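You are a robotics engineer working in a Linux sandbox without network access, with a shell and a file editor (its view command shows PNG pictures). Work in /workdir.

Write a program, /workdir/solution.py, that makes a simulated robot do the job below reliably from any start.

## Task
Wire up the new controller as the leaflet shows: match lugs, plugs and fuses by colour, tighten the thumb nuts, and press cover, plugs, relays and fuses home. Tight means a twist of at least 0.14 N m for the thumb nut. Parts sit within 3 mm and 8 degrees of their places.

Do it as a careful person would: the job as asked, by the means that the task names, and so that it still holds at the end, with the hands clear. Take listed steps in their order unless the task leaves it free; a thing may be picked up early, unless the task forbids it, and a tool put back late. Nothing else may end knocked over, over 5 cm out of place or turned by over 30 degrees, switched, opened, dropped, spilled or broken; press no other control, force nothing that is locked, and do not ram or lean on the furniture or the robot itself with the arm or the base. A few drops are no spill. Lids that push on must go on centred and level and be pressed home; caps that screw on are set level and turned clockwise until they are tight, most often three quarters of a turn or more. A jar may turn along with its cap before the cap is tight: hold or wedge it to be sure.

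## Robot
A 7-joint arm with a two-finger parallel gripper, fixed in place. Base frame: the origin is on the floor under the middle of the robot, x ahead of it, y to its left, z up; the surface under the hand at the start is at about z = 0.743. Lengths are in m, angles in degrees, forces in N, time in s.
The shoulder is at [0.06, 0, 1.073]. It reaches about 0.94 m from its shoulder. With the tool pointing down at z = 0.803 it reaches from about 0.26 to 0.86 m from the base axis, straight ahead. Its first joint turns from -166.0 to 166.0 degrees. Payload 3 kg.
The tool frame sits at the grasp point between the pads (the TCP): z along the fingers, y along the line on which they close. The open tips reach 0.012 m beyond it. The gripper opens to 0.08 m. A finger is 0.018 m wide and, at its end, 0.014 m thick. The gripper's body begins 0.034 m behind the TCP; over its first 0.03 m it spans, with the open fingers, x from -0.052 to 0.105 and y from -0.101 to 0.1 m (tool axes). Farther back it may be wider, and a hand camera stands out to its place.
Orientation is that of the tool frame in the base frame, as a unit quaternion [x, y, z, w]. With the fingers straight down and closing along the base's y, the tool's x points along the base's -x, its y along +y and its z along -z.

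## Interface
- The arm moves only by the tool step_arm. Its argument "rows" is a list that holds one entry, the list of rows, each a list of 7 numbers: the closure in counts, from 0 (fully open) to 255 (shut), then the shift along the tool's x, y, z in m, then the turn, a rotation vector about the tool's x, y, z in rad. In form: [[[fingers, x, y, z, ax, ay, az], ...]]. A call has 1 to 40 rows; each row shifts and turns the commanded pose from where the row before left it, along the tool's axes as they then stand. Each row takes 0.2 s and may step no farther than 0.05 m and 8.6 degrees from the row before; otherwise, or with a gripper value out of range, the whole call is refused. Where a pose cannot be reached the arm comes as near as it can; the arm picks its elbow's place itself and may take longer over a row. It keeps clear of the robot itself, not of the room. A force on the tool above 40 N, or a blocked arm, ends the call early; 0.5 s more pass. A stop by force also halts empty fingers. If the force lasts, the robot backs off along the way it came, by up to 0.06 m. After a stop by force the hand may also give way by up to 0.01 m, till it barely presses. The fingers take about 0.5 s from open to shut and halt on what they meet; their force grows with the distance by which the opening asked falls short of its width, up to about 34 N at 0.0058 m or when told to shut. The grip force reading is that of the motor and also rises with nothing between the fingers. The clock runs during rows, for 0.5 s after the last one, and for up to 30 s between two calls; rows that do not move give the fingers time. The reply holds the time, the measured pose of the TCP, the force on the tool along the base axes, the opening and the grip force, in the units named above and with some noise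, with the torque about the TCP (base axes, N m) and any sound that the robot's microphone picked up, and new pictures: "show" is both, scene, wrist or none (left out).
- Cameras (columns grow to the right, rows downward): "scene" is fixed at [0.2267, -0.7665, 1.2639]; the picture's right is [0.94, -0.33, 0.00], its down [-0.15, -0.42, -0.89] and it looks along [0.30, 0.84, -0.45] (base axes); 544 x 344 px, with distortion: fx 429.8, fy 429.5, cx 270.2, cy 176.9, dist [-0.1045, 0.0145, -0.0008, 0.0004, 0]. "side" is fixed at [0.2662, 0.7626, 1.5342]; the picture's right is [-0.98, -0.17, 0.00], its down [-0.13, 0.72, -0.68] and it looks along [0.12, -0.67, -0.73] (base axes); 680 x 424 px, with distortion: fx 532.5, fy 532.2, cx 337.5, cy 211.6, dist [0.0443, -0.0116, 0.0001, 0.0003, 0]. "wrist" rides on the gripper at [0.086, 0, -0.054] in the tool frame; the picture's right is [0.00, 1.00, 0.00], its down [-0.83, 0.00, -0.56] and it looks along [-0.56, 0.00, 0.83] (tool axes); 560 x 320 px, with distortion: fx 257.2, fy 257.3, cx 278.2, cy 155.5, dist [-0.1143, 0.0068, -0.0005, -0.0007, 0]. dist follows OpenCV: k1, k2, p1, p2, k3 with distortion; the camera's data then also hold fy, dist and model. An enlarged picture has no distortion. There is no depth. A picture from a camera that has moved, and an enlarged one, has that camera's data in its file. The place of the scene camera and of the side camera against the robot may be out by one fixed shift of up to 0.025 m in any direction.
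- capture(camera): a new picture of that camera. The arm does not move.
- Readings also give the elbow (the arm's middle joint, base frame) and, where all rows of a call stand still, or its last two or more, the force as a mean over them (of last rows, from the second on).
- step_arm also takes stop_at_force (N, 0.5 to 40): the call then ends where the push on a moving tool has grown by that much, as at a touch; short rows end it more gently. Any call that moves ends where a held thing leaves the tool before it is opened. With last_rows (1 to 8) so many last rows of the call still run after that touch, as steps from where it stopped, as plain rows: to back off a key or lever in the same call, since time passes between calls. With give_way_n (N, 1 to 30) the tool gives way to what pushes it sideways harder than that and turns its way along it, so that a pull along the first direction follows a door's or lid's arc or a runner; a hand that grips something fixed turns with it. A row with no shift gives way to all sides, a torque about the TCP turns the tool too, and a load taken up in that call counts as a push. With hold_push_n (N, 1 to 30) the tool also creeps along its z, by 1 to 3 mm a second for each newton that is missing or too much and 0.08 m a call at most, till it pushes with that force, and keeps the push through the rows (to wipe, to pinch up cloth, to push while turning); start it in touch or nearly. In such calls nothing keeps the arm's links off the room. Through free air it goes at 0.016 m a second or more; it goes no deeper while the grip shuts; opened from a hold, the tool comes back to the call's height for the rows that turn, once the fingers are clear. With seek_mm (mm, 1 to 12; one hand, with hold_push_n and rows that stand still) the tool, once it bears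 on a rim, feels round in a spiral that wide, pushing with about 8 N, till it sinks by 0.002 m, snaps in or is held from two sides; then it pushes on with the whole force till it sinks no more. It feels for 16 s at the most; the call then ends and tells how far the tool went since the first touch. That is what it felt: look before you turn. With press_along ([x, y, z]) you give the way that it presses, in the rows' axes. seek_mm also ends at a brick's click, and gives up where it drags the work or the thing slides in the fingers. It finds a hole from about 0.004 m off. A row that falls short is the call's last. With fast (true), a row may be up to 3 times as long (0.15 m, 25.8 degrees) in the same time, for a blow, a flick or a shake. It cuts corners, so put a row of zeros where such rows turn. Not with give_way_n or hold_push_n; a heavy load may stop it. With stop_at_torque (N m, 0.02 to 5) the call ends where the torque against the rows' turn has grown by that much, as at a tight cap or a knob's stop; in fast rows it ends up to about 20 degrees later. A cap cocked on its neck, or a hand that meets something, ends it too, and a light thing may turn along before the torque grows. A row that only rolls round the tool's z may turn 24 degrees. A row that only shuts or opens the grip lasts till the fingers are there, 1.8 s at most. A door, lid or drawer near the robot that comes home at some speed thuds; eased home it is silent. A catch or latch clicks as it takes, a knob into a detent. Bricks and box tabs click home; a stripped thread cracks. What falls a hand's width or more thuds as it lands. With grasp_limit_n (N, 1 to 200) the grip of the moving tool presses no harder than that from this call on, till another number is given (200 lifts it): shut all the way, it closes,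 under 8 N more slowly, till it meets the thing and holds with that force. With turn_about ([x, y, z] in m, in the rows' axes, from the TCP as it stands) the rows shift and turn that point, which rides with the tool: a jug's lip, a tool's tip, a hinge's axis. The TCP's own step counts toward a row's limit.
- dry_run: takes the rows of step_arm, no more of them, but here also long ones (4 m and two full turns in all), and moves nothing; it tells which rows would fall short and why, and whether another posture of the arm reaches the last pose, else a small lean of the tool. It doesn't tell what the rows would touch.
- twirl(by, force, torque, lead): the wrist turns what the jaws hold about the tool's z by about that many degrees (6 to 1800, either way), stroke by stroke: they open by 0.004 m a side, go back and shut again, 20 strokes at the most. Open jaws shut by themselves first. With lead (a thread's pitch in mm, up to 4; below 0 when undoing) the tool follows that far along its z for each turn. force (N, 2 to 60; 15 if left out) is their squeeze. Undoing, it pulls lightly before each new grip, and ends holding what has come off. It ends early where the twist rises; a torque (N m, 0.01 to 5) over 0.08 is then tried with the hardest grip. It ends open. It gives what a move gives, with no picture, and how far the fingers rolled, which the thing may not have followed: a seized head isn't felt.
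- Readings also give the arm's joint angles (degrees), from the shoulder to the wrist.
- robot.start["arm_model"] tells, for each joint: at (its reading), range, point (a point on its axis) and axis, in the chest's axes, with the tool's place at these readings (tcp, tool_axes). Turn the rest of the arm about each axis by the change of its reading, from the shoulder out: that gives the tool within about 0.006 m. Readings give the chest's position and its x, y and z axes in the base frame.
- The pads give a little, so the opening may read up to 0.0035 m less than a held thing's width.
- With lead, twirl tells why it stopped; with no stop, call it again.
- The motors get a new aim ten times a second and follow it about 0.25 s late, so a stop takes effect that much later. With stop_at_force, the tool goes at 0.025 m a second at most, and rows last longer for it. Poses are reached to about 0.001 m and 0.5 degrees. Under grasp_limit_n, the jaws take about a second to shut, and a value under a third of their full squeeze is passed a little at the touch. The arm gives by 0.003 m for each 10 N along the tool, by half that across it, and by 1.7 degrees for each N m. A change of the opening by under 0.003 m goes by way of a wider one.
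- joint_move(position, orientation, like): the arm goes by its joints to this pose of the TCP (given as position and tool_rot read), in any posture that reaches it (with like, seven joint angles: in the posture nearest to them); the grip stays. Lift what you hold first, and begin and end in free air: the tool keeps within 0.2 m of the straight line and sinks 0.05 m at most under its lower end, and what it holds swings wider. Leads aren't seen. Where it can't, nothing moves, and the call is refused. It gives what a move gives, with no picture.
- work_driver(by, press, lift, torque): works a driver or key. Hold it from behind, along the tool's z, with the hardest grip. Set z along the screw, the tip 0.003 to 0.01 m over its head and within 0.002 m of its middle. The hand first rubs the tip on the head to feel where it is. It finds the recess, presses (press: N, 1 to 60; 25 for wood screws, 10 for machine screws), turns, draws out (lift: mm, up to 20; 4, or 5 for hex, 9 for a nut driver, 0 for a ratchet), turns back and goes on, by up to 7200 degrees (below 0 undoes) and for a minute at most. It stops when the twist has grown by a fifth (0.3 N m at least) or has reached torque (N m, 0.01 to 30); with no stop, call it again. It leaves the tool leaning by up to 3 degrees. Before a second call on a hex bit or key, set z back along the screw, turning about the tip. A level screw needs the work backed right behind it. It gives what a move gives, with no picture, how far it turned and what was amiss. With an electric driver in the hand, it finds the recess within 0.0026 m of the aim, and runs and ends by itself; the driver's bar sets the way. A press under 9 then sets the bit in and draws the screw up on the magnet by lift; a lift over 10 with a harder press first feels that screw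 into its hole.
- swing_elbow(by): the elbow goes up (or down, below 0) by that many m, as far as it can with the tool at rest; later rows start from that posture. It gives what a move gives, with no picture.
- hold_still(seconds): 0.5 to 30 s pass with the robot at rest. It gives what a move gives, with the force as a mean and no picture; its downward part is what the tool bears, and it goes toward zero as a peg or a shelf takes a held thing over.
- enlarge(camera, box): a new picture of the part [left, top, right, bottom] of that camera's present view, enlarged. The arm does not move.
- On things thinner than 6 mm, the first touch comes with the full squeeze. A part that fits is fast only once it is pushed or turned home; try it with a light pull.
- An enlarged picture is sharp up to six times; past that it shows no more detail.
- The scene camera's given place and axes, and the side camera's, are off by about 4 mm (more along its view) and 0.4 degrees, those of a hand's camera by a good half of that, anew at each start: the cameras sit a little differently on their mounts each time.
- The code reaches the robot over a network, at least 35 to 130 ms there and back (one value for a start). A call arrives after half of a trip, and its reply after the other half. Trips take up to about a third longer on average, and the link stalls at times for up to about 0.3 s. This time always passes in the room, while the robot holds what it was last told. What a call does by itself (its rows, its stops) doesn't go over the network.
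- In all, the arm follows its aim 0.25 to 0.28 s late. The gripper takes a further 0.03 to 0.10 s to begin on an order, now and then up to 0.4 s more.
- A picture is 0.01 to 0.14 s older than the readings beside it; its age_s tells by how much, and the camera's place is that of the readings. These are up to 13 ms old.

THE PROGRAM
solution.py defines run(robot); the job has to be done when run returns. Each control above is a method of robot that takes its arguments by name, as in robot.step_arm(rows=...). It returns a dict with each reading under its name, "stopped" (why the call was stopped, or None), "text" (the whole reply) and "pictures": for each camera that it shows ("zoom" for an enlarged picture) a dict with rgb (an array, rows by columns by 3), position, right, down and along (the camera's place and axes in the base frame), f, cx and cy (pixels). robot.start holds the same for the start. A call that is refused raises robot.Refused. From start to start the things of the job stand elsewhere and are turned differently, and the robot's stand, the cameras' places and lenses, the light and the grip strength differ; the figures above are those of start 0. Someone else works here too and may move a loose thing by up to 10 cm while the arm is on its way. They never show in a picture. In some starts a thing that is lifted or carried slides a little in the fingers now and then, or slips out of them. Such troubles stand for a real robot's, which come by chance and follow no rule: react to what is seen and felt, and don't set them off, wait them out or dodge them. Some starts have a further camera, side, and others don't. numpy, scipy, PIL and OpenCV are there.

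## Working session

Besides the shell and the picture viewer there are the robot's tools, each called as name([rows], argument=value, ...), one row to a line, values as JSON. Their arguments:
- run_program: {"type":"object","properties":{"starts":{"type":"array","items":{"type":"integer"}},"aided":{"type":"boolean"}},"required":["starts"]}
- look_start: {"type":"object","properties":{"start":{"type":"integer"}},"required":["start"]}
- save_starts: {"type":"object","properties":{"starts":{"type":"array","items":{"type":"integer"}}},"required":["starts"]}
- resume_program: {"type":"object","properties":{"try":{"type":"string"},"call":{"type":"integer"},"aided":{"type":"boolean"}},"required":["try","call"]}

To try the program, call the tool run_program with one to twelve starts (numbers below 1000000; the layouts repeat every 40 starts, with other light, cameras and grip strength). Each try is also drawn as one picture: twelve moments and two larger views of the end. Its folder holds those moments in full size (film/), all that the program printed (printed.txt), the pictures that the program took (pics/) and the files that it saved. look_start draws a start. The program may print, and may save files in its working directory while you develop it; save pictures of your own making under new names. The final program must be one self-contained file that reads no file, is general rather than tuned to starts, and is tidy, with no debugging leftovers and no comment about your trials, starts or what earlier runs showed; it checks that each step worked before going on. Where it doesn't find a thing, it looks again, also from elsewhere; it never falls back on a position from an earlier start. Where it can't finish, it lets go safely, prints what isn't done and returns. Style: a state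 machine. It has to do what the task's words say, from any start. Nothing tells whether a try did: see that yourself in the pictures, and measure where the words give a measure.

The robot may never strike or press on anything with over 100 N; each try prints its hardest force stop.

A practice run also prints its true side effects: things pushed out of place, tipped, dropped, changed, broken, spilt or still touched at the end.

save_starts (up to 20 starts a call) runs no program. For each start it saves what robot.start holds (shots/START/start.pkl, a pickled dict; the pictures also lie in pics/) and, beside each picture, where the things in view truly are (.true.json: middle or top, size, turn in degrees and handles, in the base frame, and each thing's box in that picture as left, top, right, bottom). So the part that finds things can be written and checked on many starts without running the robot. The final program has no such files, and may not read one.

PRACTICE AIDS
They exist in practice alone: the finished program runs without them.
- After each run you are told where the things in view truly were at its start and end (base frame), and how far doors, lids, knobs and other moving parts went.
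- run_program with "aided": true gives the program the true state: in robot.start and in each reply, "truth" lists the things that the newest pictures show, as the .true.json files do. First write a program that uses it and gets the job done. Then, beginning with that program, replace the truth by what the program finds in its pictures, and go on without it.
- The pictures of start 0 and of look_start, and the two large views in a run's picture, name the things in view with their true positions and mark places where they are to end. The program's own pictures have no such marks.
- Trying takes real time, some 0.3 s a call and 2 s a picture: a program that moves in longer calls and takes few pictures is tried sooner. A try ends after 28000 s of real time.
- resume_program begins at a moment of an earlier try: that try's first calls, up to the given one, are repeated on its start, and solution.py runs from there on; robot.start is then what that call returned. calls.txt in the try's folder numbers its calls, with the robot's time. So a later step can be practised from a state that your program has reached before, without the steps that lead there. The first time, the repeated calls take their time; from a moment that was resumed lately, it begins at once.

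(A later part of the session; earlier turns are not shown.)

```bash
cd /workdir && cat src/60_job.py
```

```text
# --------------------------------------------------------------------------- the job

BENCH_TILES = [(x, y) for x in (-30, 130, 280) for y in (-260, -30, 200, 430)]
# Parts that could bounce off the bench if they fell are carried over its middle.
WAY_ROUND_BLOCK = [(110, 200), (110, -130)]


class Job:
    """The state machine. Each state is a method that does one step and gives the next state."""

    MOST_SETBACKS = 10
    MOST_MOVES = 5

    def __init__(self, robot):
        self.arm = Arm(robot)
        self.terrain = Terrain()
        self.board_guesses = rough_board_poses(self.arm)
        lugs = [Lug(colour) for colour in STUDS]
        nuts = [Nut(lug, lugs[::-1] if lug is lugs[0] else [lug]) for lug in lugs]
        self.pressed_in = ([Cover()] + [Plug(colour) for colour in PLUG_SOCKETS]
                           + [Relay(n) for n in range(len(RELAY_SOCKETS))] + [Fuse(colour) for colour in FUSE_HOLDERS])
        self.parts = lugs + nuts + self.pressed_in
        self.part = self.pose = self.wide = self.grip = self.goal = self.held = self.failed_state = None
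        self.candidates, self.views, self.awkward_spots = iter(()), [], []
        self.aside, self.tries_in_hand = False, 0

    # ---- states

    def find_board(self):
        for rough, share in self.board_guesses:
            if share > 0.6 and locate_board(self.arm, rough):
                return self.next_part
        print("The board is nowhere to be seen.")
        return self.finish

    def next_part(self):
        """Takes the first part in the leaflet's order that is not in its seat, or may have been knocked loose."""
        for part in self.pressed_in:
            if part.done and any(part.shape.depth(apply(inverse(part.seat), [spot])) < 55 for spot in self.arm.pops):
                part.done, part.is_fast, part.was_put_in = False, False, True
        self.arm.pops.clear()
        part = next((part for part in self.parts if not part.done), None)
        if part is None:
            return self.final_check
        if part.setbacks > self.MOST_SETBACKS:
            return self.finish
        self.turn_to(part)
        return self.check if part.was_put_in else self.review

    def review(self):
        """Makes sure that the parts which this one covers are still in place."""
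        part = self.part
        if not self.all_home(part.relies_on):
            return self.next_part
        self.turn_to(part)
        return self.search

    def search(self):
        """Looks closely at each thing that may be the part, until one is."""
        for rough, self.wide in self.candidates:
            self.pose, self.views = self.part.identify(self.arm, self.terrain, rough, self.wide)
            if self.pose is not None:
                self.part.last_seen = self.pose[:3, 3]
                self.terrain.survey([self.wide, *self.views], self.part.shape, self.pose)
                on_top = [other for other in self.movable_parts() if self.part.lies_under(other, self.pose, self.wide, self.terrain)]
                return self.set_aside(on_top[-1]) if on_top else self.plan
        raise Setback("it is nowhere to be seen")

    def plan(self):
        """Chooses a grip and a goal. A kinked wire is first drawn out straight."""
        part, planner = self.part, Planner(self.arm, self.terrain, self.part)
        if part.misses >= 2 + part.tumbles:
            return self.drag
        route = part.is_kinked and part.times_moved < 2 and planner.best_route(self.pose, True)
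        route = route or planner.best_route(self.pose, self.aside)
        if route and (route.goal.is_seat or part.times_moved < self.MOST_MOVES + part.setbacks):
            _, self.grip, self.goal = route
            return self.approach
        self.awkward_spots.append(self.pose[:3, 3])
        neighbour = None if self.aside else self.neighbour()
        return self.drag if neighbour is None else self.set_aside(neighbour)

    def drag(self):
        """Where no grip has room: rakes the part towards open ground, or presses the fingertips on it and draws it there."""
        arm, part, planner = self.arm, self.part, Planner(self.arm, self.terrain, self.part)
        way, part.misses = planner.way_out(self.pose), 0
        stroke, hand = planner.rake(self.pose, way), planner.touch_point(self.pose, way)
        if stroke:
            part.tried_hands.append(stroke[0])
            arm.travel(lifted(stroke[0], 20), opening=1)
            arm.settle(lifted(stroke[0], 14))
            arm.touch(stroke[0], 5)
            arm.touch(shift((stroke[1] - stroke[0])[:3, 3]) @ arm.aim, 12)
        elif hand is not None:
            arm.travel(lifted(hand, 12), opening=1)
            arm.touch(lifted(hand, -6), 4)
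            arm.follow(shift(planner.DRAG * way) @ arm.aim, step=3, hold_push_n=7)
        part.last_seen = self.pose[:3, 3] + planner.RAKE * way
        raise Setback("there was no room to grip it")

    def approach(self):
        """Brings the open fingers over the part and looks at it once more."""
        arm, part = self.arm, self.part
        arm.unwind(self.pose[:3, 3])
        arm.travel(lifted(self.grip.hand, 50), opening=self.grip.opening)
        view = arm.look(part.middle(self.pose), part.field)
        if view.sees(apply(self.pose, part.blob.points)).mean() < 0.5:
            return self.pick_up
        pose, quality = fit(part.shape, self.pose, [view], (1.5, 1.5, 1, 2, 2, 3), FAR_REACHES)
        if quality < 0.45:
            raise Setback("it is no longer where it was seen")
        self.views.append(view)
        pose, _ = fit(part.shape, pose, self.views, part.slack, (1.4, 0.9, 0.6, 0.45))
        (distance, angle), moved, self.pose = gap(pose, self.pose), (pose - self.pose)[:3, 3], pose
        if (distance > 3 or angle > 6) and len(self.views) < 5:
            return self.plan
        self.grip = self.grip._replace(hand=shift(moved) @ self.grip.hand)
        return self.pick_up

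    def pick_up(self):
        arm, part, grip = self.arm, self.part, self.grip
        part.tried_hands.append(grip.hand)
        part.misses += not part.is_engaged(self.pose)
        if not any(self.reach_down(grip.hand @ shift(0, nudge, 0)) for nudge in (0, 1.6, -1.6)):
            self.awkward_spots.append(self.pose[:3, 3])
            raise Setback("the fingers meet something beside it")
        arm.grasp()
        self.held, self.tries_in_hand = inverse(arm.pose) @ grip.hand @ grip.held, 0
        self.held[1, 3] = grip.held[1, 3]
        self.check_width()
        if self.goal.is_seat and part.is_engaged(self.pose):
            self.held = min((self.held @ twin for twin in part.symmetries), key=lambda held: gap(arm.pose @ held, part.seat)[1])
            return self.put_in
        if part.tumbles and part.misses > 1 and all(gap(nest, self.pose)[0] > 6 for nest in part.nests):
            self.work_loose()
        way = part.way_from_under(self.loose_parts(), self.pose, self.wide, self.terrain)
        if way is not None:
            arm.touch(shift(28 * way + 2 * Z) @ arm.aim, 5, step=5)
        arm.move(lifted(arm.aim, 10), lifted(arm.aim, np.clip(part.carrying_height - arm.aim[2, 3], 15, 30)), step=12)
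        self.check_width()
        part.misses = 0
        return self.carry

    def carry(self):
        arm, part, goal = self.arm, self.part, self.goal
        over = lifted(part.entry(goal.pose), 8 + part.way_in[0]) if goal.is_seat else lifted(goal.pose, 22)
        height = max(part.carrying_height, 75 * self.aside)
        if part.tumbles and arm.pose[1, 3] > 0 > over[1, 3] + 100:
            for x, y in WAY_ROUND_BLOCK:
                arm.travel(placed(arm.aim, (x, min(y, arm.pose[1, 3]), height)), height=height, step=20)
        arm.travel(self.hand_for(over), height=height, step=20, **part.caution)
        self.check_width()
        self.held = part.pose_in_hand(arm, self.held)
        if goal.is_seat and not self.has_room(goal.pose @ inverse(self.held)):
            print(f"{part.name}: it has slid in the fingers")
            part.setbacks += 1
            return self.put_back
        return self.put_in if goal.is_seat else self.set_down

    def put_back(self):
        self.goal = Goal(0.0, self.part.refuge(self.terrain, self.grip.hand @ self.grip.held), None, False)
        return self.carry

    def put_in(self):
        self.part.was_put_in, self.part.is_fast = True, False
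        self.part.last_seen = self.part.lost_at = self.part.seat[:3, 3]
        self.part.install(self.arm, self.held)
        self.held = None
        self.arm.pops.clear()
        return self.check

    def set_down(self):
        self.part.ease(self.arm, self.held)
        hand = self.hand_for(self.goal.pose)
        self.arm.settle(lifted(hand, 14))
        self.arm.touch(lifted(hand, -1), 4)
        self.held, self.part.last_seen = None, self.goal.pose[:3, 3]
        self.part.times_moved += 1
        self.part.was_put_in = self.part.is_near_seat(self.part.last_seen)
        self.arm.let_go(8)
        return self.next_part

    def check(self):
        """Looks whether the part sits in its seat. If it is only near that, it is taken again from there."""
        part = self.part
        part.was_put_in = False
        if self.looks_home():
            part.done = True
            return self.next_part
        if self.pose is None:
            raise Setback("it is not seen at its seat")
        print(f"{part.name}: it is not home yet")
        part.setbacks += 1
        part.last_seen, part.was_put_in = self.pose[:3, 3], part.is_engaged(self.pose)
        self.terrain.survey(self.views, part.shape, self.pose)
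        return self.plan if part.setbacks <= self.MOST_SETBACKS else self.finish

    def recover(self):
        """After a setback: tries the seat once more, then puts the part back, then lets go of it where it is."""
        arm, part = self.arm, self.part
        if part is None:
            return self.find_board
        part.setbacks += 1
        part.done &= part.setbacks <= self.MOST_SETBACKS
        if self.failed_state == self.recover:
            return self.next_part
        if self.held is not None:
            self.tries_in_hand += 1
            if self.holds_part() and self.failed_state == self.put_in:
                arm.move(shift(part.way_in) @ arm.pose, step=5)
                return self.put_back if self.tries_in_hand > 1 else self.carry
            if self.holds_part() and isinstance(part, Wired):
                arm.move(shift(30 * unit((OUTLET - arm.pose[:3, 3]) * (1, 1, 0))) @ arm.pose, step=10)
            part.last_seen = part.lost_at = arm.pose[:3, 3]
            self.held = None
        part.was_put_in |= self.failed_state != self.check and part.is_near_seat(part.last_seen)
        self.let_go_safely()
        arm.unwind(arm.pose[:3, 3], most_twist=45)
        return self.next_part

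    def final_check(self):
        return self.finish if self.all_home(self.pressed_in[::-1]) else self.next_part

    def finish(self):
        with contextlib.suppress(Setback, self.arm.robot.Refused):
            if self.part:
                self.let_go_safely()
                self.arm.travel(hand_pose((80, 0, 220), 0))
        left = [part.name for part in self.parts if not part.done]
        print("Not done: " + ", ".join(left) + "." if left else "The controller is wired up.")
        return None

    # ---- helpers

    def turn_to(self, part, aside=False):
        """Makes this the part that the states work on. `aside`: it is only to be moved out of the way."""
        self.part, self.aside, self.candidates = part, aside, self.look_around(part)
        installed = [other for other in self.parts if other.done and other is not part]
        self.terrain.furnish(installed, part.lost_at)
        self.arm.scenery = [(BOARD, np.eye(4)), (TRAY, np.eye(4))] + [(p.shape, p.seat) for p in installed if not isinstance(p, Lug)]

    def set_aside(self, other):
        print(f"{self.part.name}: the {other.name} is in the way")
        other.times_in_the_way += 1
        self.turn_to(other, aside=True)
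        return self.search

    def loose_parts(self):
        return [other for other in self.parts if other is not self.part and not other.done]

    def movable_parts(self):
        return [other for other in self.loose_parts() if other.stances and other.times_in_the_way < 2 + min(other.setbacks, 3)]

    def neighbour(self):
        """Another loose part that lies close enough to this one to hinder the fingers, or None."""
        for other in self.movable_parts():
            for pose, score in sightings(other, self.wide, self.terrain):
                apart = self.part.shape.depth(apply(inverse(self.pose), [other.middle(pose)]))[0]
                if score > 0.5 and 3 < apart < 35:
                    other.last_seen = pose[:3, 3]
                    return other
        return None

    def look_around(self, part):
        """Rough poses of things that may be the part, each with its view: first where it is likeliest, then everywhere."""
        def appeal(sighting):
            spot, score = sighting[0][:3, 3], sighting[1]
            if self.aside and part.last_seen is not None:
                return score - norm(spot - part.last_seen) / 200
            return score - 0.2 * sum(norm((spot - awkward)[:2]) < 12 for awkward in self.awkward_spots[-2:])

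        likely = part.likely_spots()
        for spots, yaw, lean in ((likely, 0, part.survey_lean), (likely, 70, 10), (BENCH_TILES, 0, part.survey_lean)):
            for spot in spots:
                point = np.array([*spot, 5.0])
                try:
                    self.arm.travel(self.arm.outlook(point, yaw, lean, 320))
                except Setback:
                    if self.arm.reply["stopped"]:
                        raise
                    continue
                view = self.arm.look(point, 420, exact=False)
                least = 0.33 if part.setbacks and spots is likely else 0.42
                found = [sighting for sighting in sightings(part, view, self.terrain)[:4] if sighting[1] > least]
                for pose, _ in sorted(found, key=appeal, reverse=True):
                    yield pose, view

    def looks_home(self):
        """Whether the part is seen in its seat, from one side or from another."""
        sights = []
        for yaw in self.part.check_yaws:
            pose, view = self.part.look_at_seat(self.arm, yaw)
            if pose is not None and self.part.is_home(pose):
                return True
            sights.append((pose, view))
        self.pose = next((pose for pose, _ in sights if pose is not None), None)
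        self.wide, self.views = view, [view for _, view in sights]
        return False

    def all_home(self, parts):
        """Looks at installed parts again. One that has left its seat is to be done anew."""
        for part in parts:
            self.turn_to(part)
            if not self.looks_home():
                part.done, part.was_put_in = False, True
                part.setbacks += 1
                return False
        return True

    def reach_down(self, hand):
        """Lowers the open fingers around the part. Tells whether they got there."""
        arm = self.arm
        clear = self.part.depth_below_top(self.grip) + 4
        if arm.pose[2, 3] < hand[2, 3] + clear:
            arm.move(at_least(arm.aim, hand[2, 3] + clear), step=8)
        arm.settle(lifted(hand, clear), step=12)
        if not arm.touch(hand, 7):
            return arm.is_at(hand)
        short = arm.pose[2, 3] - hand[2, 3]
        arm.move(lifted(arm.aim, 0.6))
        return short < 3 and arm.is_at(hand)

    def work_loose(self):
        """Rocks a part that may be wedged from side to side, while drawing it towards open ground."""
        arm, way = self.arm, Planner(self.arm, self.terrain, self.part).way_out(self.pose)
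        begin, pivot = arm.pose, shift(arm.pose[:3, 3] - 60 * way)
        for count, rock in enumerate((7, -7, 9, -9, 0), 1):
            rocked = pivot @ turn(Z, rock) @ inverse(pivot) @ begin
            arm.follow(shift(count * (1.5 * way + 0.7 * Z)) @ rocked, step=2, sweep=4, stop_at_force=36)

    def holds_part(self):
        doubt = 0 if self.goal.is_seat else self.grip.doubt
        least = max(2, self.grip.width - 3.6 - doubt * self.part.tumbles)
        return self.arm.opening == 0 and least < self.arm.width < self.grip.width + 1.6 + doubt

    def has_room(self, hand):
        return self.terrain.intrusion(self.terrain.fixed, hand[None], self.arm.width)[0] < 3 and self.arm.margin(hand) > 0

    def hand_for(self, pose):
        """The hand's pose that brings the held part to this pose or, if there is no room for that, at least to its place."""
        exact, planned = pose @ inverse(self.held), pose @ inverse(self.grip.held)
        return exact if self.has_room(exact) else shift((pose - planned @ self.held)[:3, 3]) @ planned

    def check_width(self):
        if not self.holds_part():
            raise Setback("the fingers do not hold it as planned")

    def let_go_safely(self):
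        """Lowers whatever is between the fingers until it bears on something, opens them and draws back."""
        arm = self.arm
        if arm.opening == 0 and arm.width > 2:
            room = -self.terrain.intrusion(self.terrain.ground, arm.pose[None], arm.width)[0]
            arm.touch(lifted(arm.pose, 1 - room), 4, step=5)
        arm.let_go(8 if arm.opening < 20 else 0)
        arm.move(at_least(arm.aim, 62), step=10)
        arm.stay(4, opening=60)


def run(robot):
    job = Job(robot)
    state = job.find_board
    while state:
        try:
            state = state()
        except (Setback, robot.Refused) as trouble:
            print(f"{job.part.name if job.part else 'board'}: {trouble}")
            job.failed_state, state = state, job.recover
```

```bash
cd /workdir && head -c 29000 src/50_kinds.py
```

```text
# --------------------------------------------------------------------------- the parts and how each goes in

CLEARING = (120, 190)


def best_fit(fits):
    return max(fits, key=lambda found: found[1])


def upright(pose):
    """The pose of a part that looks the same from below, with its upper side up."""
    return pose if pose[2, 2] >= 0 else pose @ turn(X, 180)


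class Part:
    """A loose part, what is known of it, and its seat."""

    faces = []
    tumbles = is_keyed = False
    symmetries = [np.eye(4)]
    lookalikes = [np.eye(4)]
    tumbled_lookalikes = []
    nests = []
    stances = []
    most_roll = 0.0
    most_slope = 0.2
    most_lean = 12.0
    slack = (3, 3, 0.7, 4, 4, 8)
    field = 100.0
    survey_lean = -3.0
    carrying_height = 75.0
    caution = {}
    way_in = (0, 0, 14)
    side_play = [0]
    check_yaws = (0, 70)

    LEAST_QUALITY, SURE_QUALITY = 0.5, 0.68

    def __init__(self, name, colour, seat, relies_on=()):
        self.name, self.colour, self.seat, self.relies_on = name, colour, seat, relies_on
        self.done = self.was_put_in = self.is_fast = self.is_kinked = False
        self.last_seen = self.lost_at = self.coil = None
        self.tried_hands = []
        self.setbacks = self.misses = self.times_moved = self.times_in_the_way = 0

    def middle(self, pose):
        return apply(pose, (self.shape.corners.min(axis=0) + self.shape.corners.max(axis=0)) / 2)

    # ---- finding it

    def likely_spots(self):
        return ([] if self.last_seen is None else [self.last_seen[:2]]) + self.haunts

    def can_be_at(self, points):
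        return True

    def identify(self, arm, terrain, rough, wide):
        """The part's pose from closer looks at a sighting, or None if it is something else, and the views taken."""
        if not self.tumbles:
            if not arm.is_at(wide.hand):
                arm.travel(wide.hand)
            view = arm.look(rough[:3, 3], 1.3 * self.field)
            pose, quality = self.lying_pose(view, rough)
            if quality < 0.25 or (quality > self.SURE_QUALITY and not self.setbacks) or not self.tumbled_lookalikes:
                return pose if quality > self.LEAST_QUALITY else None, [view]
            rough = pose if quality > self.LEAST_QUALITY else rough
        views, found = [], [(rough, 0.0)]
        for view in self.views_from_around(arm, terrain, apply(rough, self.blob.corners.mean(axis=0))):
            views.append(view)
            if len(views) > 1:
                found.append(self.any_pose_in(views, found[-1][0] if found[-1][1] > self.LEAST_QUALITY else rough))
                if found[-1][1] < 0.38 or (found[-1][1] > 0.7 and not self.is_keyed):
                    break
        pose, quality = found[-1] if found[-1][1] > self.LEAST_QUALITY or best_fit(found)[1] < 0.62 else best_fit(found)
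        return pose if quality > self.LEAST_QUALITY else None, views

    def lying_pose(self, view, rough):
        """The pose and its quality from one view, for a part that lies about level."""
        pose, quality = best_fit(fit(self.shape, rough @ twin, [view], self.slack, FAR_REACHES) for twin in self.lookalikes)
        return pose, quality * (colour_share(self, view, pose) > 0.2)

    def views_from_around(self, arm, terrain, point):
        for roll in (-60, 50, 160):
            with contextlib.suppress(Setback):
                hands = [arm.outlook(point, arm.bearing(point) + roll, lean, 155) for lean in (-5, 8, 20)]
                arm.travel(next((hand for hand in hands if terrain.in_sight(point, (hand @ CAMERA)[:3, 3])), hands[-1]))
                yield arm.look(point, 150)

    def any_pose_in(self, views, rough):
        """The pose and its quality from views from several sides, however the part may lie."""
        centre = shift(self.blob.corners.mean(axis=0))
        poses = np.vstack([scattered([rough @ centre], 2500, spread) for spread in ((4, 4, 6, 120, 120, 120), (6, 6, 5, 10, 10, 60))])
        outlines = climb(self, views, poses @ inverse(centre), (2.5, 2.5, 2.5, 10, 10, 10), 4.0, 10)
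        if outlines[0][1] < 0.3:
            return rough, 0.0
        poses = scattered([pose @ twin for pose, _ in [*outlines, (rough, 0)] for twin in self.tumbled_lookalikes],
                          600 // len(self.tumbled_lookalikes), (3, 3, 3, 10, 10, 14))
        found = climb(self, views, poses, (1.5, 1.5, 1.5, 5, 5, 5), 2.5, 20, by_edges=True)

        def merit(pose):
            return 1.5 * lettering_score(self.faces, pose, views) - self.is_sunk(pose)

        twins = sorted((found[0][0] @ twin for twin in self.tumbled_lookalikes), key=merit, reverse=True)[:12]
        best = max((fit(self.shape, twin, views, LOOSE_SLACK) for twin in twins), key=lambda f: f[1] + merit(f[0]))
        closer, _ = climb(self, views, scattered([best[0]], 6, (1, 1, 1, 2, 2, 2)), (1, 1, 1, 3, 3, 3), 1.2, 6, by_edges=True)[0]
        pose, quality = best_fit([best, *(fit(self.shape, guess, views, LOOSE_SLACK) for guess in (best[0], closer))])
        return pose, 0.0 if self.is_sunk(pose) else min(quality, 0.25 + silhouette_scores(self, views, pose[None], 1.5)[0])

    def is_sunk(self, pose):
        """Whether the pose is impossible because it lies in the bench or in something fixed."""
        corners, middle = apply(pose, self.shape.corners), apply(pose, self.blob.corners.mean(axis=0, keepdims=True))
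        floor = 0 if PLATE.depth(corners * (1, 1, 0) - Z).max() < 0 else TABLE
        return corners[:, 2].min() < floor - 3 or min(BOARD.depth(middle), TRAY.depth(middle)) < 0

    def lies_under(self, other, pose, wide, terrain):
        return False

    def way_from_under(self, others, pose, wide, terrain):
        return None

    # ---- moving it

    def pinch_cost(self, hands):
        return 0.0

    def times_tried(self, hands):
        """How often the hand has been at about each of these poses to move the part."""
        return sum((np.abs(hands - tried)[..., :3, :] * (3, 3, 3, 0.15) < 1).all(axis=(-1, -2)) for tried in self.tried_hands)

    def stopovers(self, planner, pose, aside):
        """Goals on the free bench, the cheaper the more easily the part can go on to its seat from there.

        The part may be set down a little tilted, so that it tips into its stance.
        """
        goals = []
        for spot in planner.terrain.free_spots(CLEARING, 2, 38, 3):
            for stance, yaw in itertools.product(self.stances, range(0, 360, 30)):
                place = shift(spot) @ turn(Z, yaw)
                onward = planner.to_seat(planner.grips(place @ self.shape.resting(stance)))
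                cost = planner.DETOUR + (0.4 * onward[0].cost if onward else 15 - 8 * stance[2, 2]) + CHANCE.uniform(0, 0.5)
                goals += [Goal(cost + 0.3 * norm(tilt), place @ self.shape.resting(turn(tilt, 1) @ stance), None, False)
                          for tilt in (0 * X, 15 * X, -15 * X, 15 * Y, -15 * Y)]
        return goals

    def ease(self, arm, held):
        """Makes the part easier to handle later on, before it is set down at a stopover."""

    def refuge(self, terrain, pose):
        """Where to put the part back if, taken from this pose, it does not go in."""
        spots = terrain.free_spots(CLEARING, 1, 38, 3) if self.tumbles else []
        return shift(spots[0]) @ self.shape.resting(pose) if spots else pose

    def depth_below_top(self, grip):
        """How far below the part's highest point the fingertips get."""
        return max(0.0, apply(grip.hand @ grip.held, self.shape.corners)[:, 2].max() - grip.hand[2, 3] + 15)

    def pose_in_hand(self, arm, held):
        """Where the part now sits between the fingers; it may have slid."""
        pads, expected = arm.pose @ shift(0, 0, 6), arm.pose @ held
        view = arm.look(self.middle(expected), self.field)

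        def fitted(guess):
            return fit(self.shape, guess, [view], (1, 0.3, 1, 1.5, 3, 1), pivot=pads)

        def slid(way):
            return likeliest(self.shape, [pads @ shift(by * way) @ turn(Y, pitch) @ inverse(pads) @ expected
                                          for by in np.linspace(-14, 14, 49) for pitch in range(-56, 57, 2)], view)

        pose, quality = fitted(expected)
        across = unit(np.cross(Y, apply(inverse(pads), view.eye) - apply(inverse(pads), self.middle(expected))))
        other, other_quality = best_fit(fitted(fitted(slid(apply(turn(Y, angle), across)))[0]) for angle in (0, 36, 72, 108, 144))
        return inverse(arm.pose) @ (other if other_quality > max(quality + 0.1, 0.55) else pose)

    # ---- putting it in

    def entry(self, pose):
        """The pose just before the part goes in."""
        return shift(self.way_in) @ pose

    def is_near_seat(self, point):
        return point is not None and norm((point - self.seat[:3, 3])[:2]) < 30

    def still_to_go(self, pose):
        return float((pose - self.seat)[:3, 3] @ unit(self.way_in))

    def is_engaged(self, pose):
        """Whether the part is some way into its seat."""
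        aside = norm(np.cross((pose - self.seat)[:3, 3], unit(self.way_in)))
        return aside < 2.5 and self.still_to_go(pose) < norm(self.way_in) - 1

    def install(self, arm, held):
        """Presses the part into its seat until it holds against a light pull."""
        outward, arm.has_snapped = unit(self.way_in), False
        for force in (25, 28, 30):
            if force < 30 and self.is_engaged(arm.pose @ held):
                arm.press(-outward, force)
            else:
                arm.settle(self.entry(self.seat) @ inverse(held))
                arm.seek(-outward, force)
            self.is_fast = (arm.has_snapped or self.still_to_go(arm.pose @ held) < 3) and arm.is_held_back(outward)
            if self.is_fast:
                return arm.let_go(6)
        raise Setback("it does not go in")

    def look_at_seat(self, arm, yaw=0):
        """The part's pose if it is seen at its seat, else None, and the view."""
        point = self.middle(self.seat)
        arm.travel(arm.outlook(point, yaw, -10, 150))
        view = arm.look(point, self.field)
        poses = [shift(short * unit(self.way_in) + aside * Y) @ self.seat
                 for aside in self.side_play for short in np.arange(-2, 12, 0.5)]
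        pose, quality = fit(self.shape, likeliest(self.shape, poses, view), [view],
                            (*(0.3 + np.abs(unit(self.way_in))), 1, 1, 1), (1.0, 0.7, 0.5, 0.45))
        return pose if quality > 0.45 else None, view

    def is_home(self, pose):
        return self.is_fast and self.is_engaged(pose) and self.still_to_go(pose) < 2.2 and gap(pose, self.seat)[1] < 5


class Wired(Part):
    """A part on one of the controller's wires."""

    reach = 190.0
    caution = {"stop_at_force": 10}

    def likely_spots(self):
        return ([] if self.last_seen is None else [(0.6 * self.last_seen + 0.4 * OUTLET)[:2]]) + self.haunts

    def can_be_at(self, points):
        return (points[..., 0] > -12) & (points[..., 0] < 335) & (np.linalg.norm(points - OUTLET, axis=-1) < 320)

    def identify(self, arm, terrain, rough, wide):
        pose, views = super().identify(arm, terrain, rough, wide)
        if pose is None or not self.can_be_at(pose[:3, 3]):
            return None, views
        self.coil = wrap(180 - heading(pose[:3, 0]))
        return upright(pose), views

    def stopovers(self, planner, pose, aside):
        """Goals a little way towards the seat or, for a part that is in the way, at its place in the fan of wires."""
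        here = pose[:3, 3]
        onward = (100, self.seat[1, 3], here[2]) - here
        near = OUTLET + apply(turn(Z, self.fan_angle), self.reach * X) if aside else here + unit(onward) * min(norm(onward), 70)
        wanted = self.coil + aside * wrap(self.fan_angle - 180)
        turns = {np.clip(wanted, -most, most) for most in (0, 45, 90, 150, 220)}
        goals = [Goal(planner.DETOUR + 0.03 * norm(spot - near) + 0.02 * abs(wanted - turned),
                      shift(spot) @ turn(Z, heading(pose[:3, 0]) + turned) @ stance, turned, False)
                 for spot, stance, turned in itertools.product(planner.terrain.free_spots(near, 6, 26, 6), self.stances, turns)]
        return [goal for goal in goals if self.wire_needed(goal.pose) < max(self.reach - 5, self.wire_needed(pose))]

    def wire_needed(self, pose):
        return norm(apply(pose, -25 * X) - OUTLET)


class Lug(Wired):
    shape, blob, thickness = LUG, Shape([box(26, 10, 10)], spacing=3), 11.0
    rests = [shift(0, 0, 5.5)]
    lookalikes = [np.eye(4), turn(Z, 180)]
    tumbled_lookalikes = [turn(Z, yaw) @ turn(X, roll) for yaw in (0, 180) for roll in range(0, 180, 30)]
    haunts = [(150, 150), (260, 130)]
    holds = [Hold((24, 11.2, 8), -Y, (-10, 0, 10), [(-8.8, 0, 5.2)]),
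             Hold((24, 11.2, 8), Y, (-10, 0, 10), [(-8.8, 0, 5.2)], cost=1.5),
             *both_ways((24, 11.2, 8), Y, range(-40, 41, 20), [(x, 0, 4) for x in (-12, 0, 12)], final=False),
             *both_ways((25.8, 11.2, 8), Y, (-15, 0, 15), [(-15, 0, 4), (-17.5, 0, 4)], final=False),
             *both_ways(((-35, -19), 9, 4.6), Y, (-15, 0, 15), [(-27, 0, 4)], cost=6, final=False, width=4.6),
             *both_ways((24, 8, 10.8), Z, (0, 180), [(0, 0, 0)], cost=3, final=False),
             *both_ways(((21, 33), 15.2, 3.5), Y, [0], [(27, 0, 4.5)], cost=2, final=False)]
    most_slope = 0.7
    field = 125.0
    carrying_height = 46.0
    way_in = (-0.5, 0, 12)

    def __init__(self, colour):
        self.stud = shift(0, STUDS[colour], RING_SEAT + 0.9)
        self.fan_angle, self.reach = 95 - 0.4 * STUDS[colour], 170.0 if colour == "black" else 210.0
        self.wire = np.empty((0, 3))
        super().__init__(f"{colour} lug", colour, self.on_stud())

    @property
    def stances(self):
        """A lug on its side is let go half rolled over: backwards or, if its twisted wire resists that, onwards."""
        return self.rests + [shift(0, 0, 38) @ turn(X, side * (130 if self.times_moved % 2 else 50)) for side in (-1, 1)]

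    def on_stud(self, yaw=0.0, rise=0.0, roll=0.0):
        return lifted(self.stud, rise) @ turn(Z, 180 + yaw) @ turn(X, roll) @ shift(-RING)

    def identify(self, arm, terrain, rough, wide):
        pose, views = super().identify(arm, terrain, rough, wide)
        if pose is not None:
            self.wire, coil = follow_wire(wide, self.colour, pose)
            passing = apply(inverse(pose), self.wire[5:])
            is_looped = (LUG.depth(passing) < 3).any()
            # A wire that lies across the sleeve would wind round the fingers if its loop were undone.
            is_across = ((np.abs(passing[:, 0] + 8) < 12) & (np.abs(passing[:, 1]) < 2.2)).any()
            self.coil = 90 + wrap(coil - 90) if is_across or abs(coil - 90) > (330 if is_looped else 230) else coil
            self.is_kinked = is_looped or (self.coil < 45 and self.lost_at is None)
        return pose, views

    def lying_pose(self, view, rough):
        """Where the sleeve does not stand out from the wires around it, the lug is told by its ring."""
        found = super().lying_pose(view, rough)
        if found[1] > self.SURE_QUALITY:
            return found
        places = np.array([shift(rough[:3, 3] + step) for step in grid(range(-45, 46), range(-45, 46), [0])])
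        scores = edge_scores(EYELET, [view], places, 1.5).reshape(91, 91)
        rings = places[np.argsort(-(scores * (scores == cv2.dilate(scores, disc(9)))).ravel())[:12]]
        poses = np.array([ring @ turn(Z, yaw) @ shift(-RING) for ring in rings for yaw in range(0, 360, 4)])
        pose, quality = fit(LUG, climb(self, [view], poses, (1, 1, 0.3, 7, 7, 3), 1.5, 10, by_edges=True)[0][0], [view], self.slack)
        is_likely = quality > 0.55 and colour_share(self, view, pose) > 0.5 and self.can_be_at(pose[:3, 3])
        return best_fit([found, (pose, quality * is_likely)])

    def comes_before(self, other):
        """Whether the other part is a lug farther along the row of studs; the wires of those lie on top."""
        return isinstance(other, Lug) and other.stud[1, 3] > self.stud[1, 3]

    def open_stretch(self, pose):
        """Points along the lug and its wire, between the terminal block and the bundle at the controller."""
        line = np.vstack([apply(pose, np.linspace(RING, -13 * X, 10)), self.wire])
        line = np.linspace(line[:-1], line[1:], 4, endpoint=False).reshape(-1, 3)
        return line[(np.linalg.norm(line - OUTLET, axis=1) > 80) & (line[:, 0] > 50)]

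    def lies_under(self, other, pose, wide, terrain):
        """Whether another lug, or its wire, lies across this one."""
        line = self.open_stretch(pose)
        if not self.comes_before(other) or not len(line):
            return False
        covered = wide.sample(wide.project([line]), colour_map(wide, other.colour))[0] > 0.6
        for sleeve, score in sightings(other, wide, terrain)[:1]:
            covered |= (score > 0.6) & (np.abs(apply(inverse(sleeve), line)[:, :2]) < (16, 3)).all(axis=1)
        return covered.sum() >= 3

    def way_from_under(self, others, pose, wide, terrain):
        """The level direction in which the wire slips out from under another lug's ring, if one may rest on it."""
        line = self.open_stretch(pose)
        for sleeve, score in (found for other in filter(self.comes_before, others) for found in sightings(other, wide, terrain)[:1]):
            if score > 0.45 and (np.abs(apply(inverse(sleeve), line)[:, :2]) < (40, 7)).all(axis=1).any():
                return unit(min((line - sleeve[:3, 3]) * (1, 1, 0), key=norm))
        return None

    def pinch_cost(self, hands):
        """High for the hand's poses at which a loop of the wire would get between the fingers or under them."""
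        local = np.abs((self.wire[4:] - hands[:, None, :3, 3]) @ hands[:, :3, :3])
        return np.max(ramp(local[..., 0], 14, 11) * np.interp(local[..., 1], (10, 15, 22, 26), (12, 4, 4, 0)), axis=1, initial=0)

    def stopovers(self, planner, pose, aside):
        """A lug that has slipped off its stud is only drawn back a little, out from between the barriers."""
        in_lane = [Goal(planner.DETOUR - 4, shift(12, 0, 1) @ self.seat, None, False)] * bool(gap(pose, self.seat)[0] < 20)
        return in_lane + super().stopovers(planner, pose, aside)

    def ease(self, arm, held):
        """Pulls a kinked wire just taut, which straightens it, and bends one back that pushes the lug past its stud."""
        begin, pose = arm.aim, arm.pose @ held
        outward = unit((pose[:3, 3] - OUTLET) * (1, 1, 0))
        if self.is_kinked and angle_between(pose[:3, 0], outward) < 45:
            arm.touch(shift(60 * outward + 25 * Z) @ begin, 4, step=4)
        elif self.is_near_seat(pose[:3, 3]):
            arm.touch(shift(min(45, 10 * self.setbacks), 0, 0) @ begin, 4, step=4)
        arm.move(begin, step=10)

    def is_engaged(self, pose):
        return False

    def install(self, arm, held):
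        """Lowers the ring over the stud."""
        self.coil, self.wire, self.is_kinked = 0.0, np.empty((0, 3)), False
        arm.settle(self.entry(self.seat) @ inverse(held))
        for _ in range(2):
            arm.seek(-Z, 5)
            if apply(arm.pose @ held, RING)[2] < RING_SEAT + 5:
                return arm.let_go(8)
        raise Setback("the ring does not go over the stud")

    def view_of_stud(self, arm, yaw):
        point = apply(self.stud, (20, 0, 4))
        arm.travel(arm.outlook(point, yaw, 12, 160), height=70)
        return arm.look(point, 145)

    def look_at_seat(self, arm, yaw=0):
        view = self.view_of_stud(arm, yaw)
        return self.pose_near_stud(view), view

    def pose_near_stud(self, view):
        """The lug's pose if the view shows it loosely on its stud or beside that."""
        guesses = [likeliest(LUG, [self.on_stud(*way) for way in grid(range(-50, 51), range(0, 11, 2), [roll])], view)
                   for roll in range(-45, 46, 15)]
        found = best_fit(fit(LUG, guess, [view], (1, 1, 1.5, 8, 8, 3), pivot=self.stud) for guess in guesses)
        if found[1] < 0.6:
            shifts = np.array([shift(step) for step in grid(range(-20, 31), range(-22, 23), [0])])
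            guesses = [likeliest(LUG, shifts @ self.on_stud(yaw, 2), view) for yaw in range(-40, 41, 5)]
            found = best_fit([found, *(fit(LUG, guess, [view], (2, 2, 1, 8, 8, 4)) for guess in guesses)])
        return found[0] if found[1] > 0.55 else None

    def is_home(self, pose):
        ring = apply(pose, RING)
        return norm((ring - self.stud[:3, 3])[:2]) < 2.8 and ring[2] < STUD_TOP + 1

    def turned(self, arm):
        """By how much the lug is turned under its nut, or None if it is not seen there."""
        screens = [(NUT, lifted(self.stud, 1))]
        for yaw in (0, 70):
            view = self.view_of_stud(arm, yaw)
            guess = likeliest(SHANK, [self.on_stud(angle) for angle in range(-45, 46)], view, screens)
            pose, quality = fit(SHANK, guess, [view], (0.7, 0.7, 0.3, 1, 1, 2), (1.4, 1.0, 0.7, 0.5, 0.45), self.stud, screens)
            if quality > 0.45 and self.is_home(pose):
                return heading(-pose[:3, 0])
        return None

    def straighten(self, arm, turned):
        """Dips an edge of the shut fingertips beside the sleeve and rakes the sleeve into line."""
        side, y = np.sign(turned), self.stud[1, 3]
        edge = np.array([8.8 * side, 0, 12.2])
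        hand = hand_pose((41.5, y + 40 * np.sin(np.radians(turned)) + 10 * side, 19), 90, -25 * side) @ shift(-edge)
        arm.travel(lifted(hand, 14), height=75, opening=1)
        arm.touch(hand, 6)
        for _ in range(4):
            beyond = side * (apply(arm.pose, edge)[1] - y) - 7.1
            if beyond < 0.6 or arm.touch(shift(0, -side * (beyond + 0.3), 0) @ arm.aim, 25):
                break
        arm.move(shift(0, 2 * side, 0) @ arm.pose, shift(0, 2 * side, 30) @ arm.pose, step=10)


class Plug(Wired):
    shape, thickness = PLUG, 20.0
    blob = Shape([Solid(np.vstack([box(22, 20, 12).corners, box((9, 21), 15, 8).corners]))], spacing=4)
    rests = stances = [shift(0, 0, 6.4)]
    lookalikes = tumbled_lookalikes = [np.eye(4), shift(10, 0, 0) @ turn(Z, 180)]
    haunts = [(160, -200)]
    holds = [Hold((20, 20, 11), -Y, (-15, 0, 15), [(-1, 0, 4.5)]),
             Hold((20, 20, 11), Y, (-15, 0, 15), [(-1, 0, 4.5)], cost=1.5),
             *both_ways((20, 20, 11), Y, range(-40, 41, 20), [(x, 0, 4) for x in (-10, 0, 10)], final=False)]
    most_lean = 17.0
    way_in = (13, 0, 0)

    def __init__(self, colour):
        super().__init__(f"{colour} plug", colour, shift(68.7, PLUG_SOCKETS[colour], 15.4) @ turn(Z, 180))
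        self.fan_angle = -183 - 0.5 * PLUG_SOCKETS[colour]
        self.survey_lean = 26.0 if colour == "white" else 10.0


class Nut(Part):
    shape, blob, thickness = NUT, Shape([Solid(np.vstack([circle(10.5, z, 12) for z in (6, 19.7)]))], spacing=5), 21.0
    rests = [np.eye(4), shift(0, 0, 10.3) @ turn(Y, 90)]
    stances = [turn(Y, angle) for angle in (0, 90, -90)]
    symmetries = [turn(Z, angle) for angle in range(0, 360, 15)]
    tumbled_lookalikes = [np.eye(4), shift(0, 0, 25.7) @ turn(X, 180)]
    haunts = [(-30, 200), (-30, -50)]
    holds = [Hold((14, 20.6, (6, 19.7)), Y, [0], [(0, 0, 21.2)]),
             Hold((14, 20.6, (6, 19.7)), Y, range(0, 360, 10), [(0, 0, 13)], final=False),
             Hold((12, 12, (0, 20)), Z, [-90], [(0, 0, 10)], cost=1, final=False)]
    slack = (3, 3, 1, 0.5, 0.5, 0.01)
    field = 80.0
    way_in = (0, 0, 10)

    SNUG, TIGHT = 0.1, 0.14
    CLEAR, LIGHT_HOLD = 27.5, 18.5

    def __init__(self, lug, relies_on):
        super().__init__(f"thumb nut on the {lug.colour} stud", "black", lifted(lug.stud, 0.9), relies_on)
        self.lug = lug

    def hand(self, yaw):
        """Where the hand turns the nut, with the fingertips above the towers."""
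        return hand_pose((*self.seat[:2, 3], 45.2 if abs(self.seat[1, 3]) > 80 else 43.8), yaw)

    def install(self, arm, held):
        """Screws the nut down, and straightens the lug under it."""
        if not self.is_engaged(arm.pose @ held):
            self.start_thread(arm, held)
        self.run_down(arm)
        for _ in range(4):
            self.tighten(arm)
            turned = self.lug.turned(arm)
            if turned is None:
                raise Setback("the lug is not seen lying flat under it")
            if abs(turned) < 4.5:
                self.is_fast = True
                return
            self.lug.straighten(arm, turned)
            arm.travel(lifted(self.hand(0), 12), height=58, opening=self.CLEAR)
        raise Setback("the lug under it stays askew")

    def start_thread(self, arm, held):
        """Sets the nut on the stud and turns it until it holds against a light pull."""
        def spun(hand, by):
            return [self.seat @ turn(Z, angle) @ inverse(self.seat) @ hand for angle in np.linspace(0, by, 2 + int(abs(by) / 8))[1:]]

        hand = self.entry(self.seat) @ inverse(held)
        for attempt in range(3):
            arm.roll_to(-175)
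            hand = spun(hand, wrap(arm.attitude(arm.pose)[1] - arm.attitude(hand)[1]))[-1]
            arm.move(lifted(hand, 4), step=8)
            arm.settle(hand)
            arm.touch(lifted(hand, -7), 6)
            if attempt or (arm.pose @ held)[2, 3] > STUD_TOP - 0.5:
                arm.seek(-Z, 5)
            arm.follow(*spun(arm.aim, arm.roll - 95), hold_push_n=4)
            if arm.touch(lifted(arm.pose, 5), 9, step=1):
                return arm.move(lifted(arm.aim, -1))
            arm.move(at_least(arm.aim, hand[2, 3] + 6), step=5)
        raise Setback("its thread does not catch")

    def run_down(self, arm):
        """Spins the nut in long, light strokes until it is snug."""
        arm.stay(opening=self.CLEAR)
        arm.settle(self.hand(arm.attitude(arm.pose)[1]))
        for _ in range(12):
            if arm.roll_to(-185):
                arm.settle(self.hand(arm.attitude(arm.pose)[1]))
            arm.stay(opening=self.LIGHT_HOLD)
            if arm.width < self.LIGHT_HOLD + 0.6:
                raise Setback("the fingers do not find it on the stud")
            snug = arm.roll_to(100, stop_at_torque=self.SNUG)
            arm.stay(opening=self.CLEAR)
            if snug:
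                return

    def tighten(self, arm):
        """Turns slowly with the hardest grip until the twist is passed twice running, by as much as the grip allows."""
        for excess in (0.08, 0.06, 0.04, 0.03, 0.02, 0.02):
            arm.roll_to(-60)
            arm.settle(self.hand(arm.attitude(arm.pose)[1]))
            arm.stay(opening=self.LIGHT_HOLD)
            arm.stay(opening=0)
            tight = all("torque" in str(arm.follow(arm.aim @ turn(Z, by), sweep=3, stop_at_torque=self.TIGHT + excess))
                        for by in (115, 40))
            arm.stay(opening=self.CLEAR)
            if tight:
                return arm.move(lifted(arm.aim, 20), step=10)
        raise Setback("it does not get tight")


class Cover(Part):
    shape, blob, thickness = COVER, Shape([box(242, 44, (-3, 0))], spacing=8), 44.0
    rests = [shift(0, 0, 24)]
    symmetries = [np.eye(4), turn(Z, 180)]
    haunts = [(210, 360)]
    holds = [Hold(((x - 9, x + 9), 44, (-17, -5)), Y, (-20, -10, 0, 10, 20), [(x, 0, -3)], cost=abs(x) / 10)
             for x in range(-40, 41, 5)]
    most_lean = 22.0
    slack = (4, 4, 1, 1, 1, 3)
    field = 330.0
    carrying_height = 84.0
    way_in = (0, 0, 12)
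    side_play = np.linspace(-15, 15, 61)
    check_yaws = (0, 12)

    def __init__(self):
        super().__init__("cover", "yellow", shift(0, 0, 45.6) @ turn(Z, 90))

    def identify(self, arm, terrain, rough, wide):
        """Only its ends tell how high it lies and where along its length, so it is looked at from its side."""
        (pose, quality), views = self.lying_pose(wide, rough), []
        yaw = min(heading(pose[:3, 1]), heading(-pose[:3, 1]), key=lambda yaw: abs(wrap(yaw - arm.bearing(pose[:3, 3]))))
        lengthwise = np.array([shift(by * X) for by in np.arange(-70, 70, 0.5)])
        for lean in (5, 40):
            if quality < 0.25 or colour_share(self, wide, pose) < 0.35:
                return None, views
            arm.travel(arm.outlook(pose[:3, 3], yaw, lean, 250))
            view = arm.look(pose[:3, 3], 400)
            views.append(view)
            ray = unit(view.eye - pose[:3, 3])
            pose, _ = fit(COVER, likeliest(COVER, slides(view, 20) @ pose, view), [view], self.slack, FAR_REACHES)
            guesses = [likeliest(COVER, shift(by * ray) @ pose @ lengthwise, view) for by in range(-30, 31, 5)]
            pose, quality = best_fit(fit(COVER, guess, views, LOOSE_SLACK, FAR_REACHES) for guess in guesses)
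        return pose if quality > self.LEAST_QUALITY else None, views


class Relay(Part):
    shape, faces, blob, thickness = RELAY, RELAY_FACES, Shape([box(29, 29, 28.5)], spacing=6), 29.0
  
```

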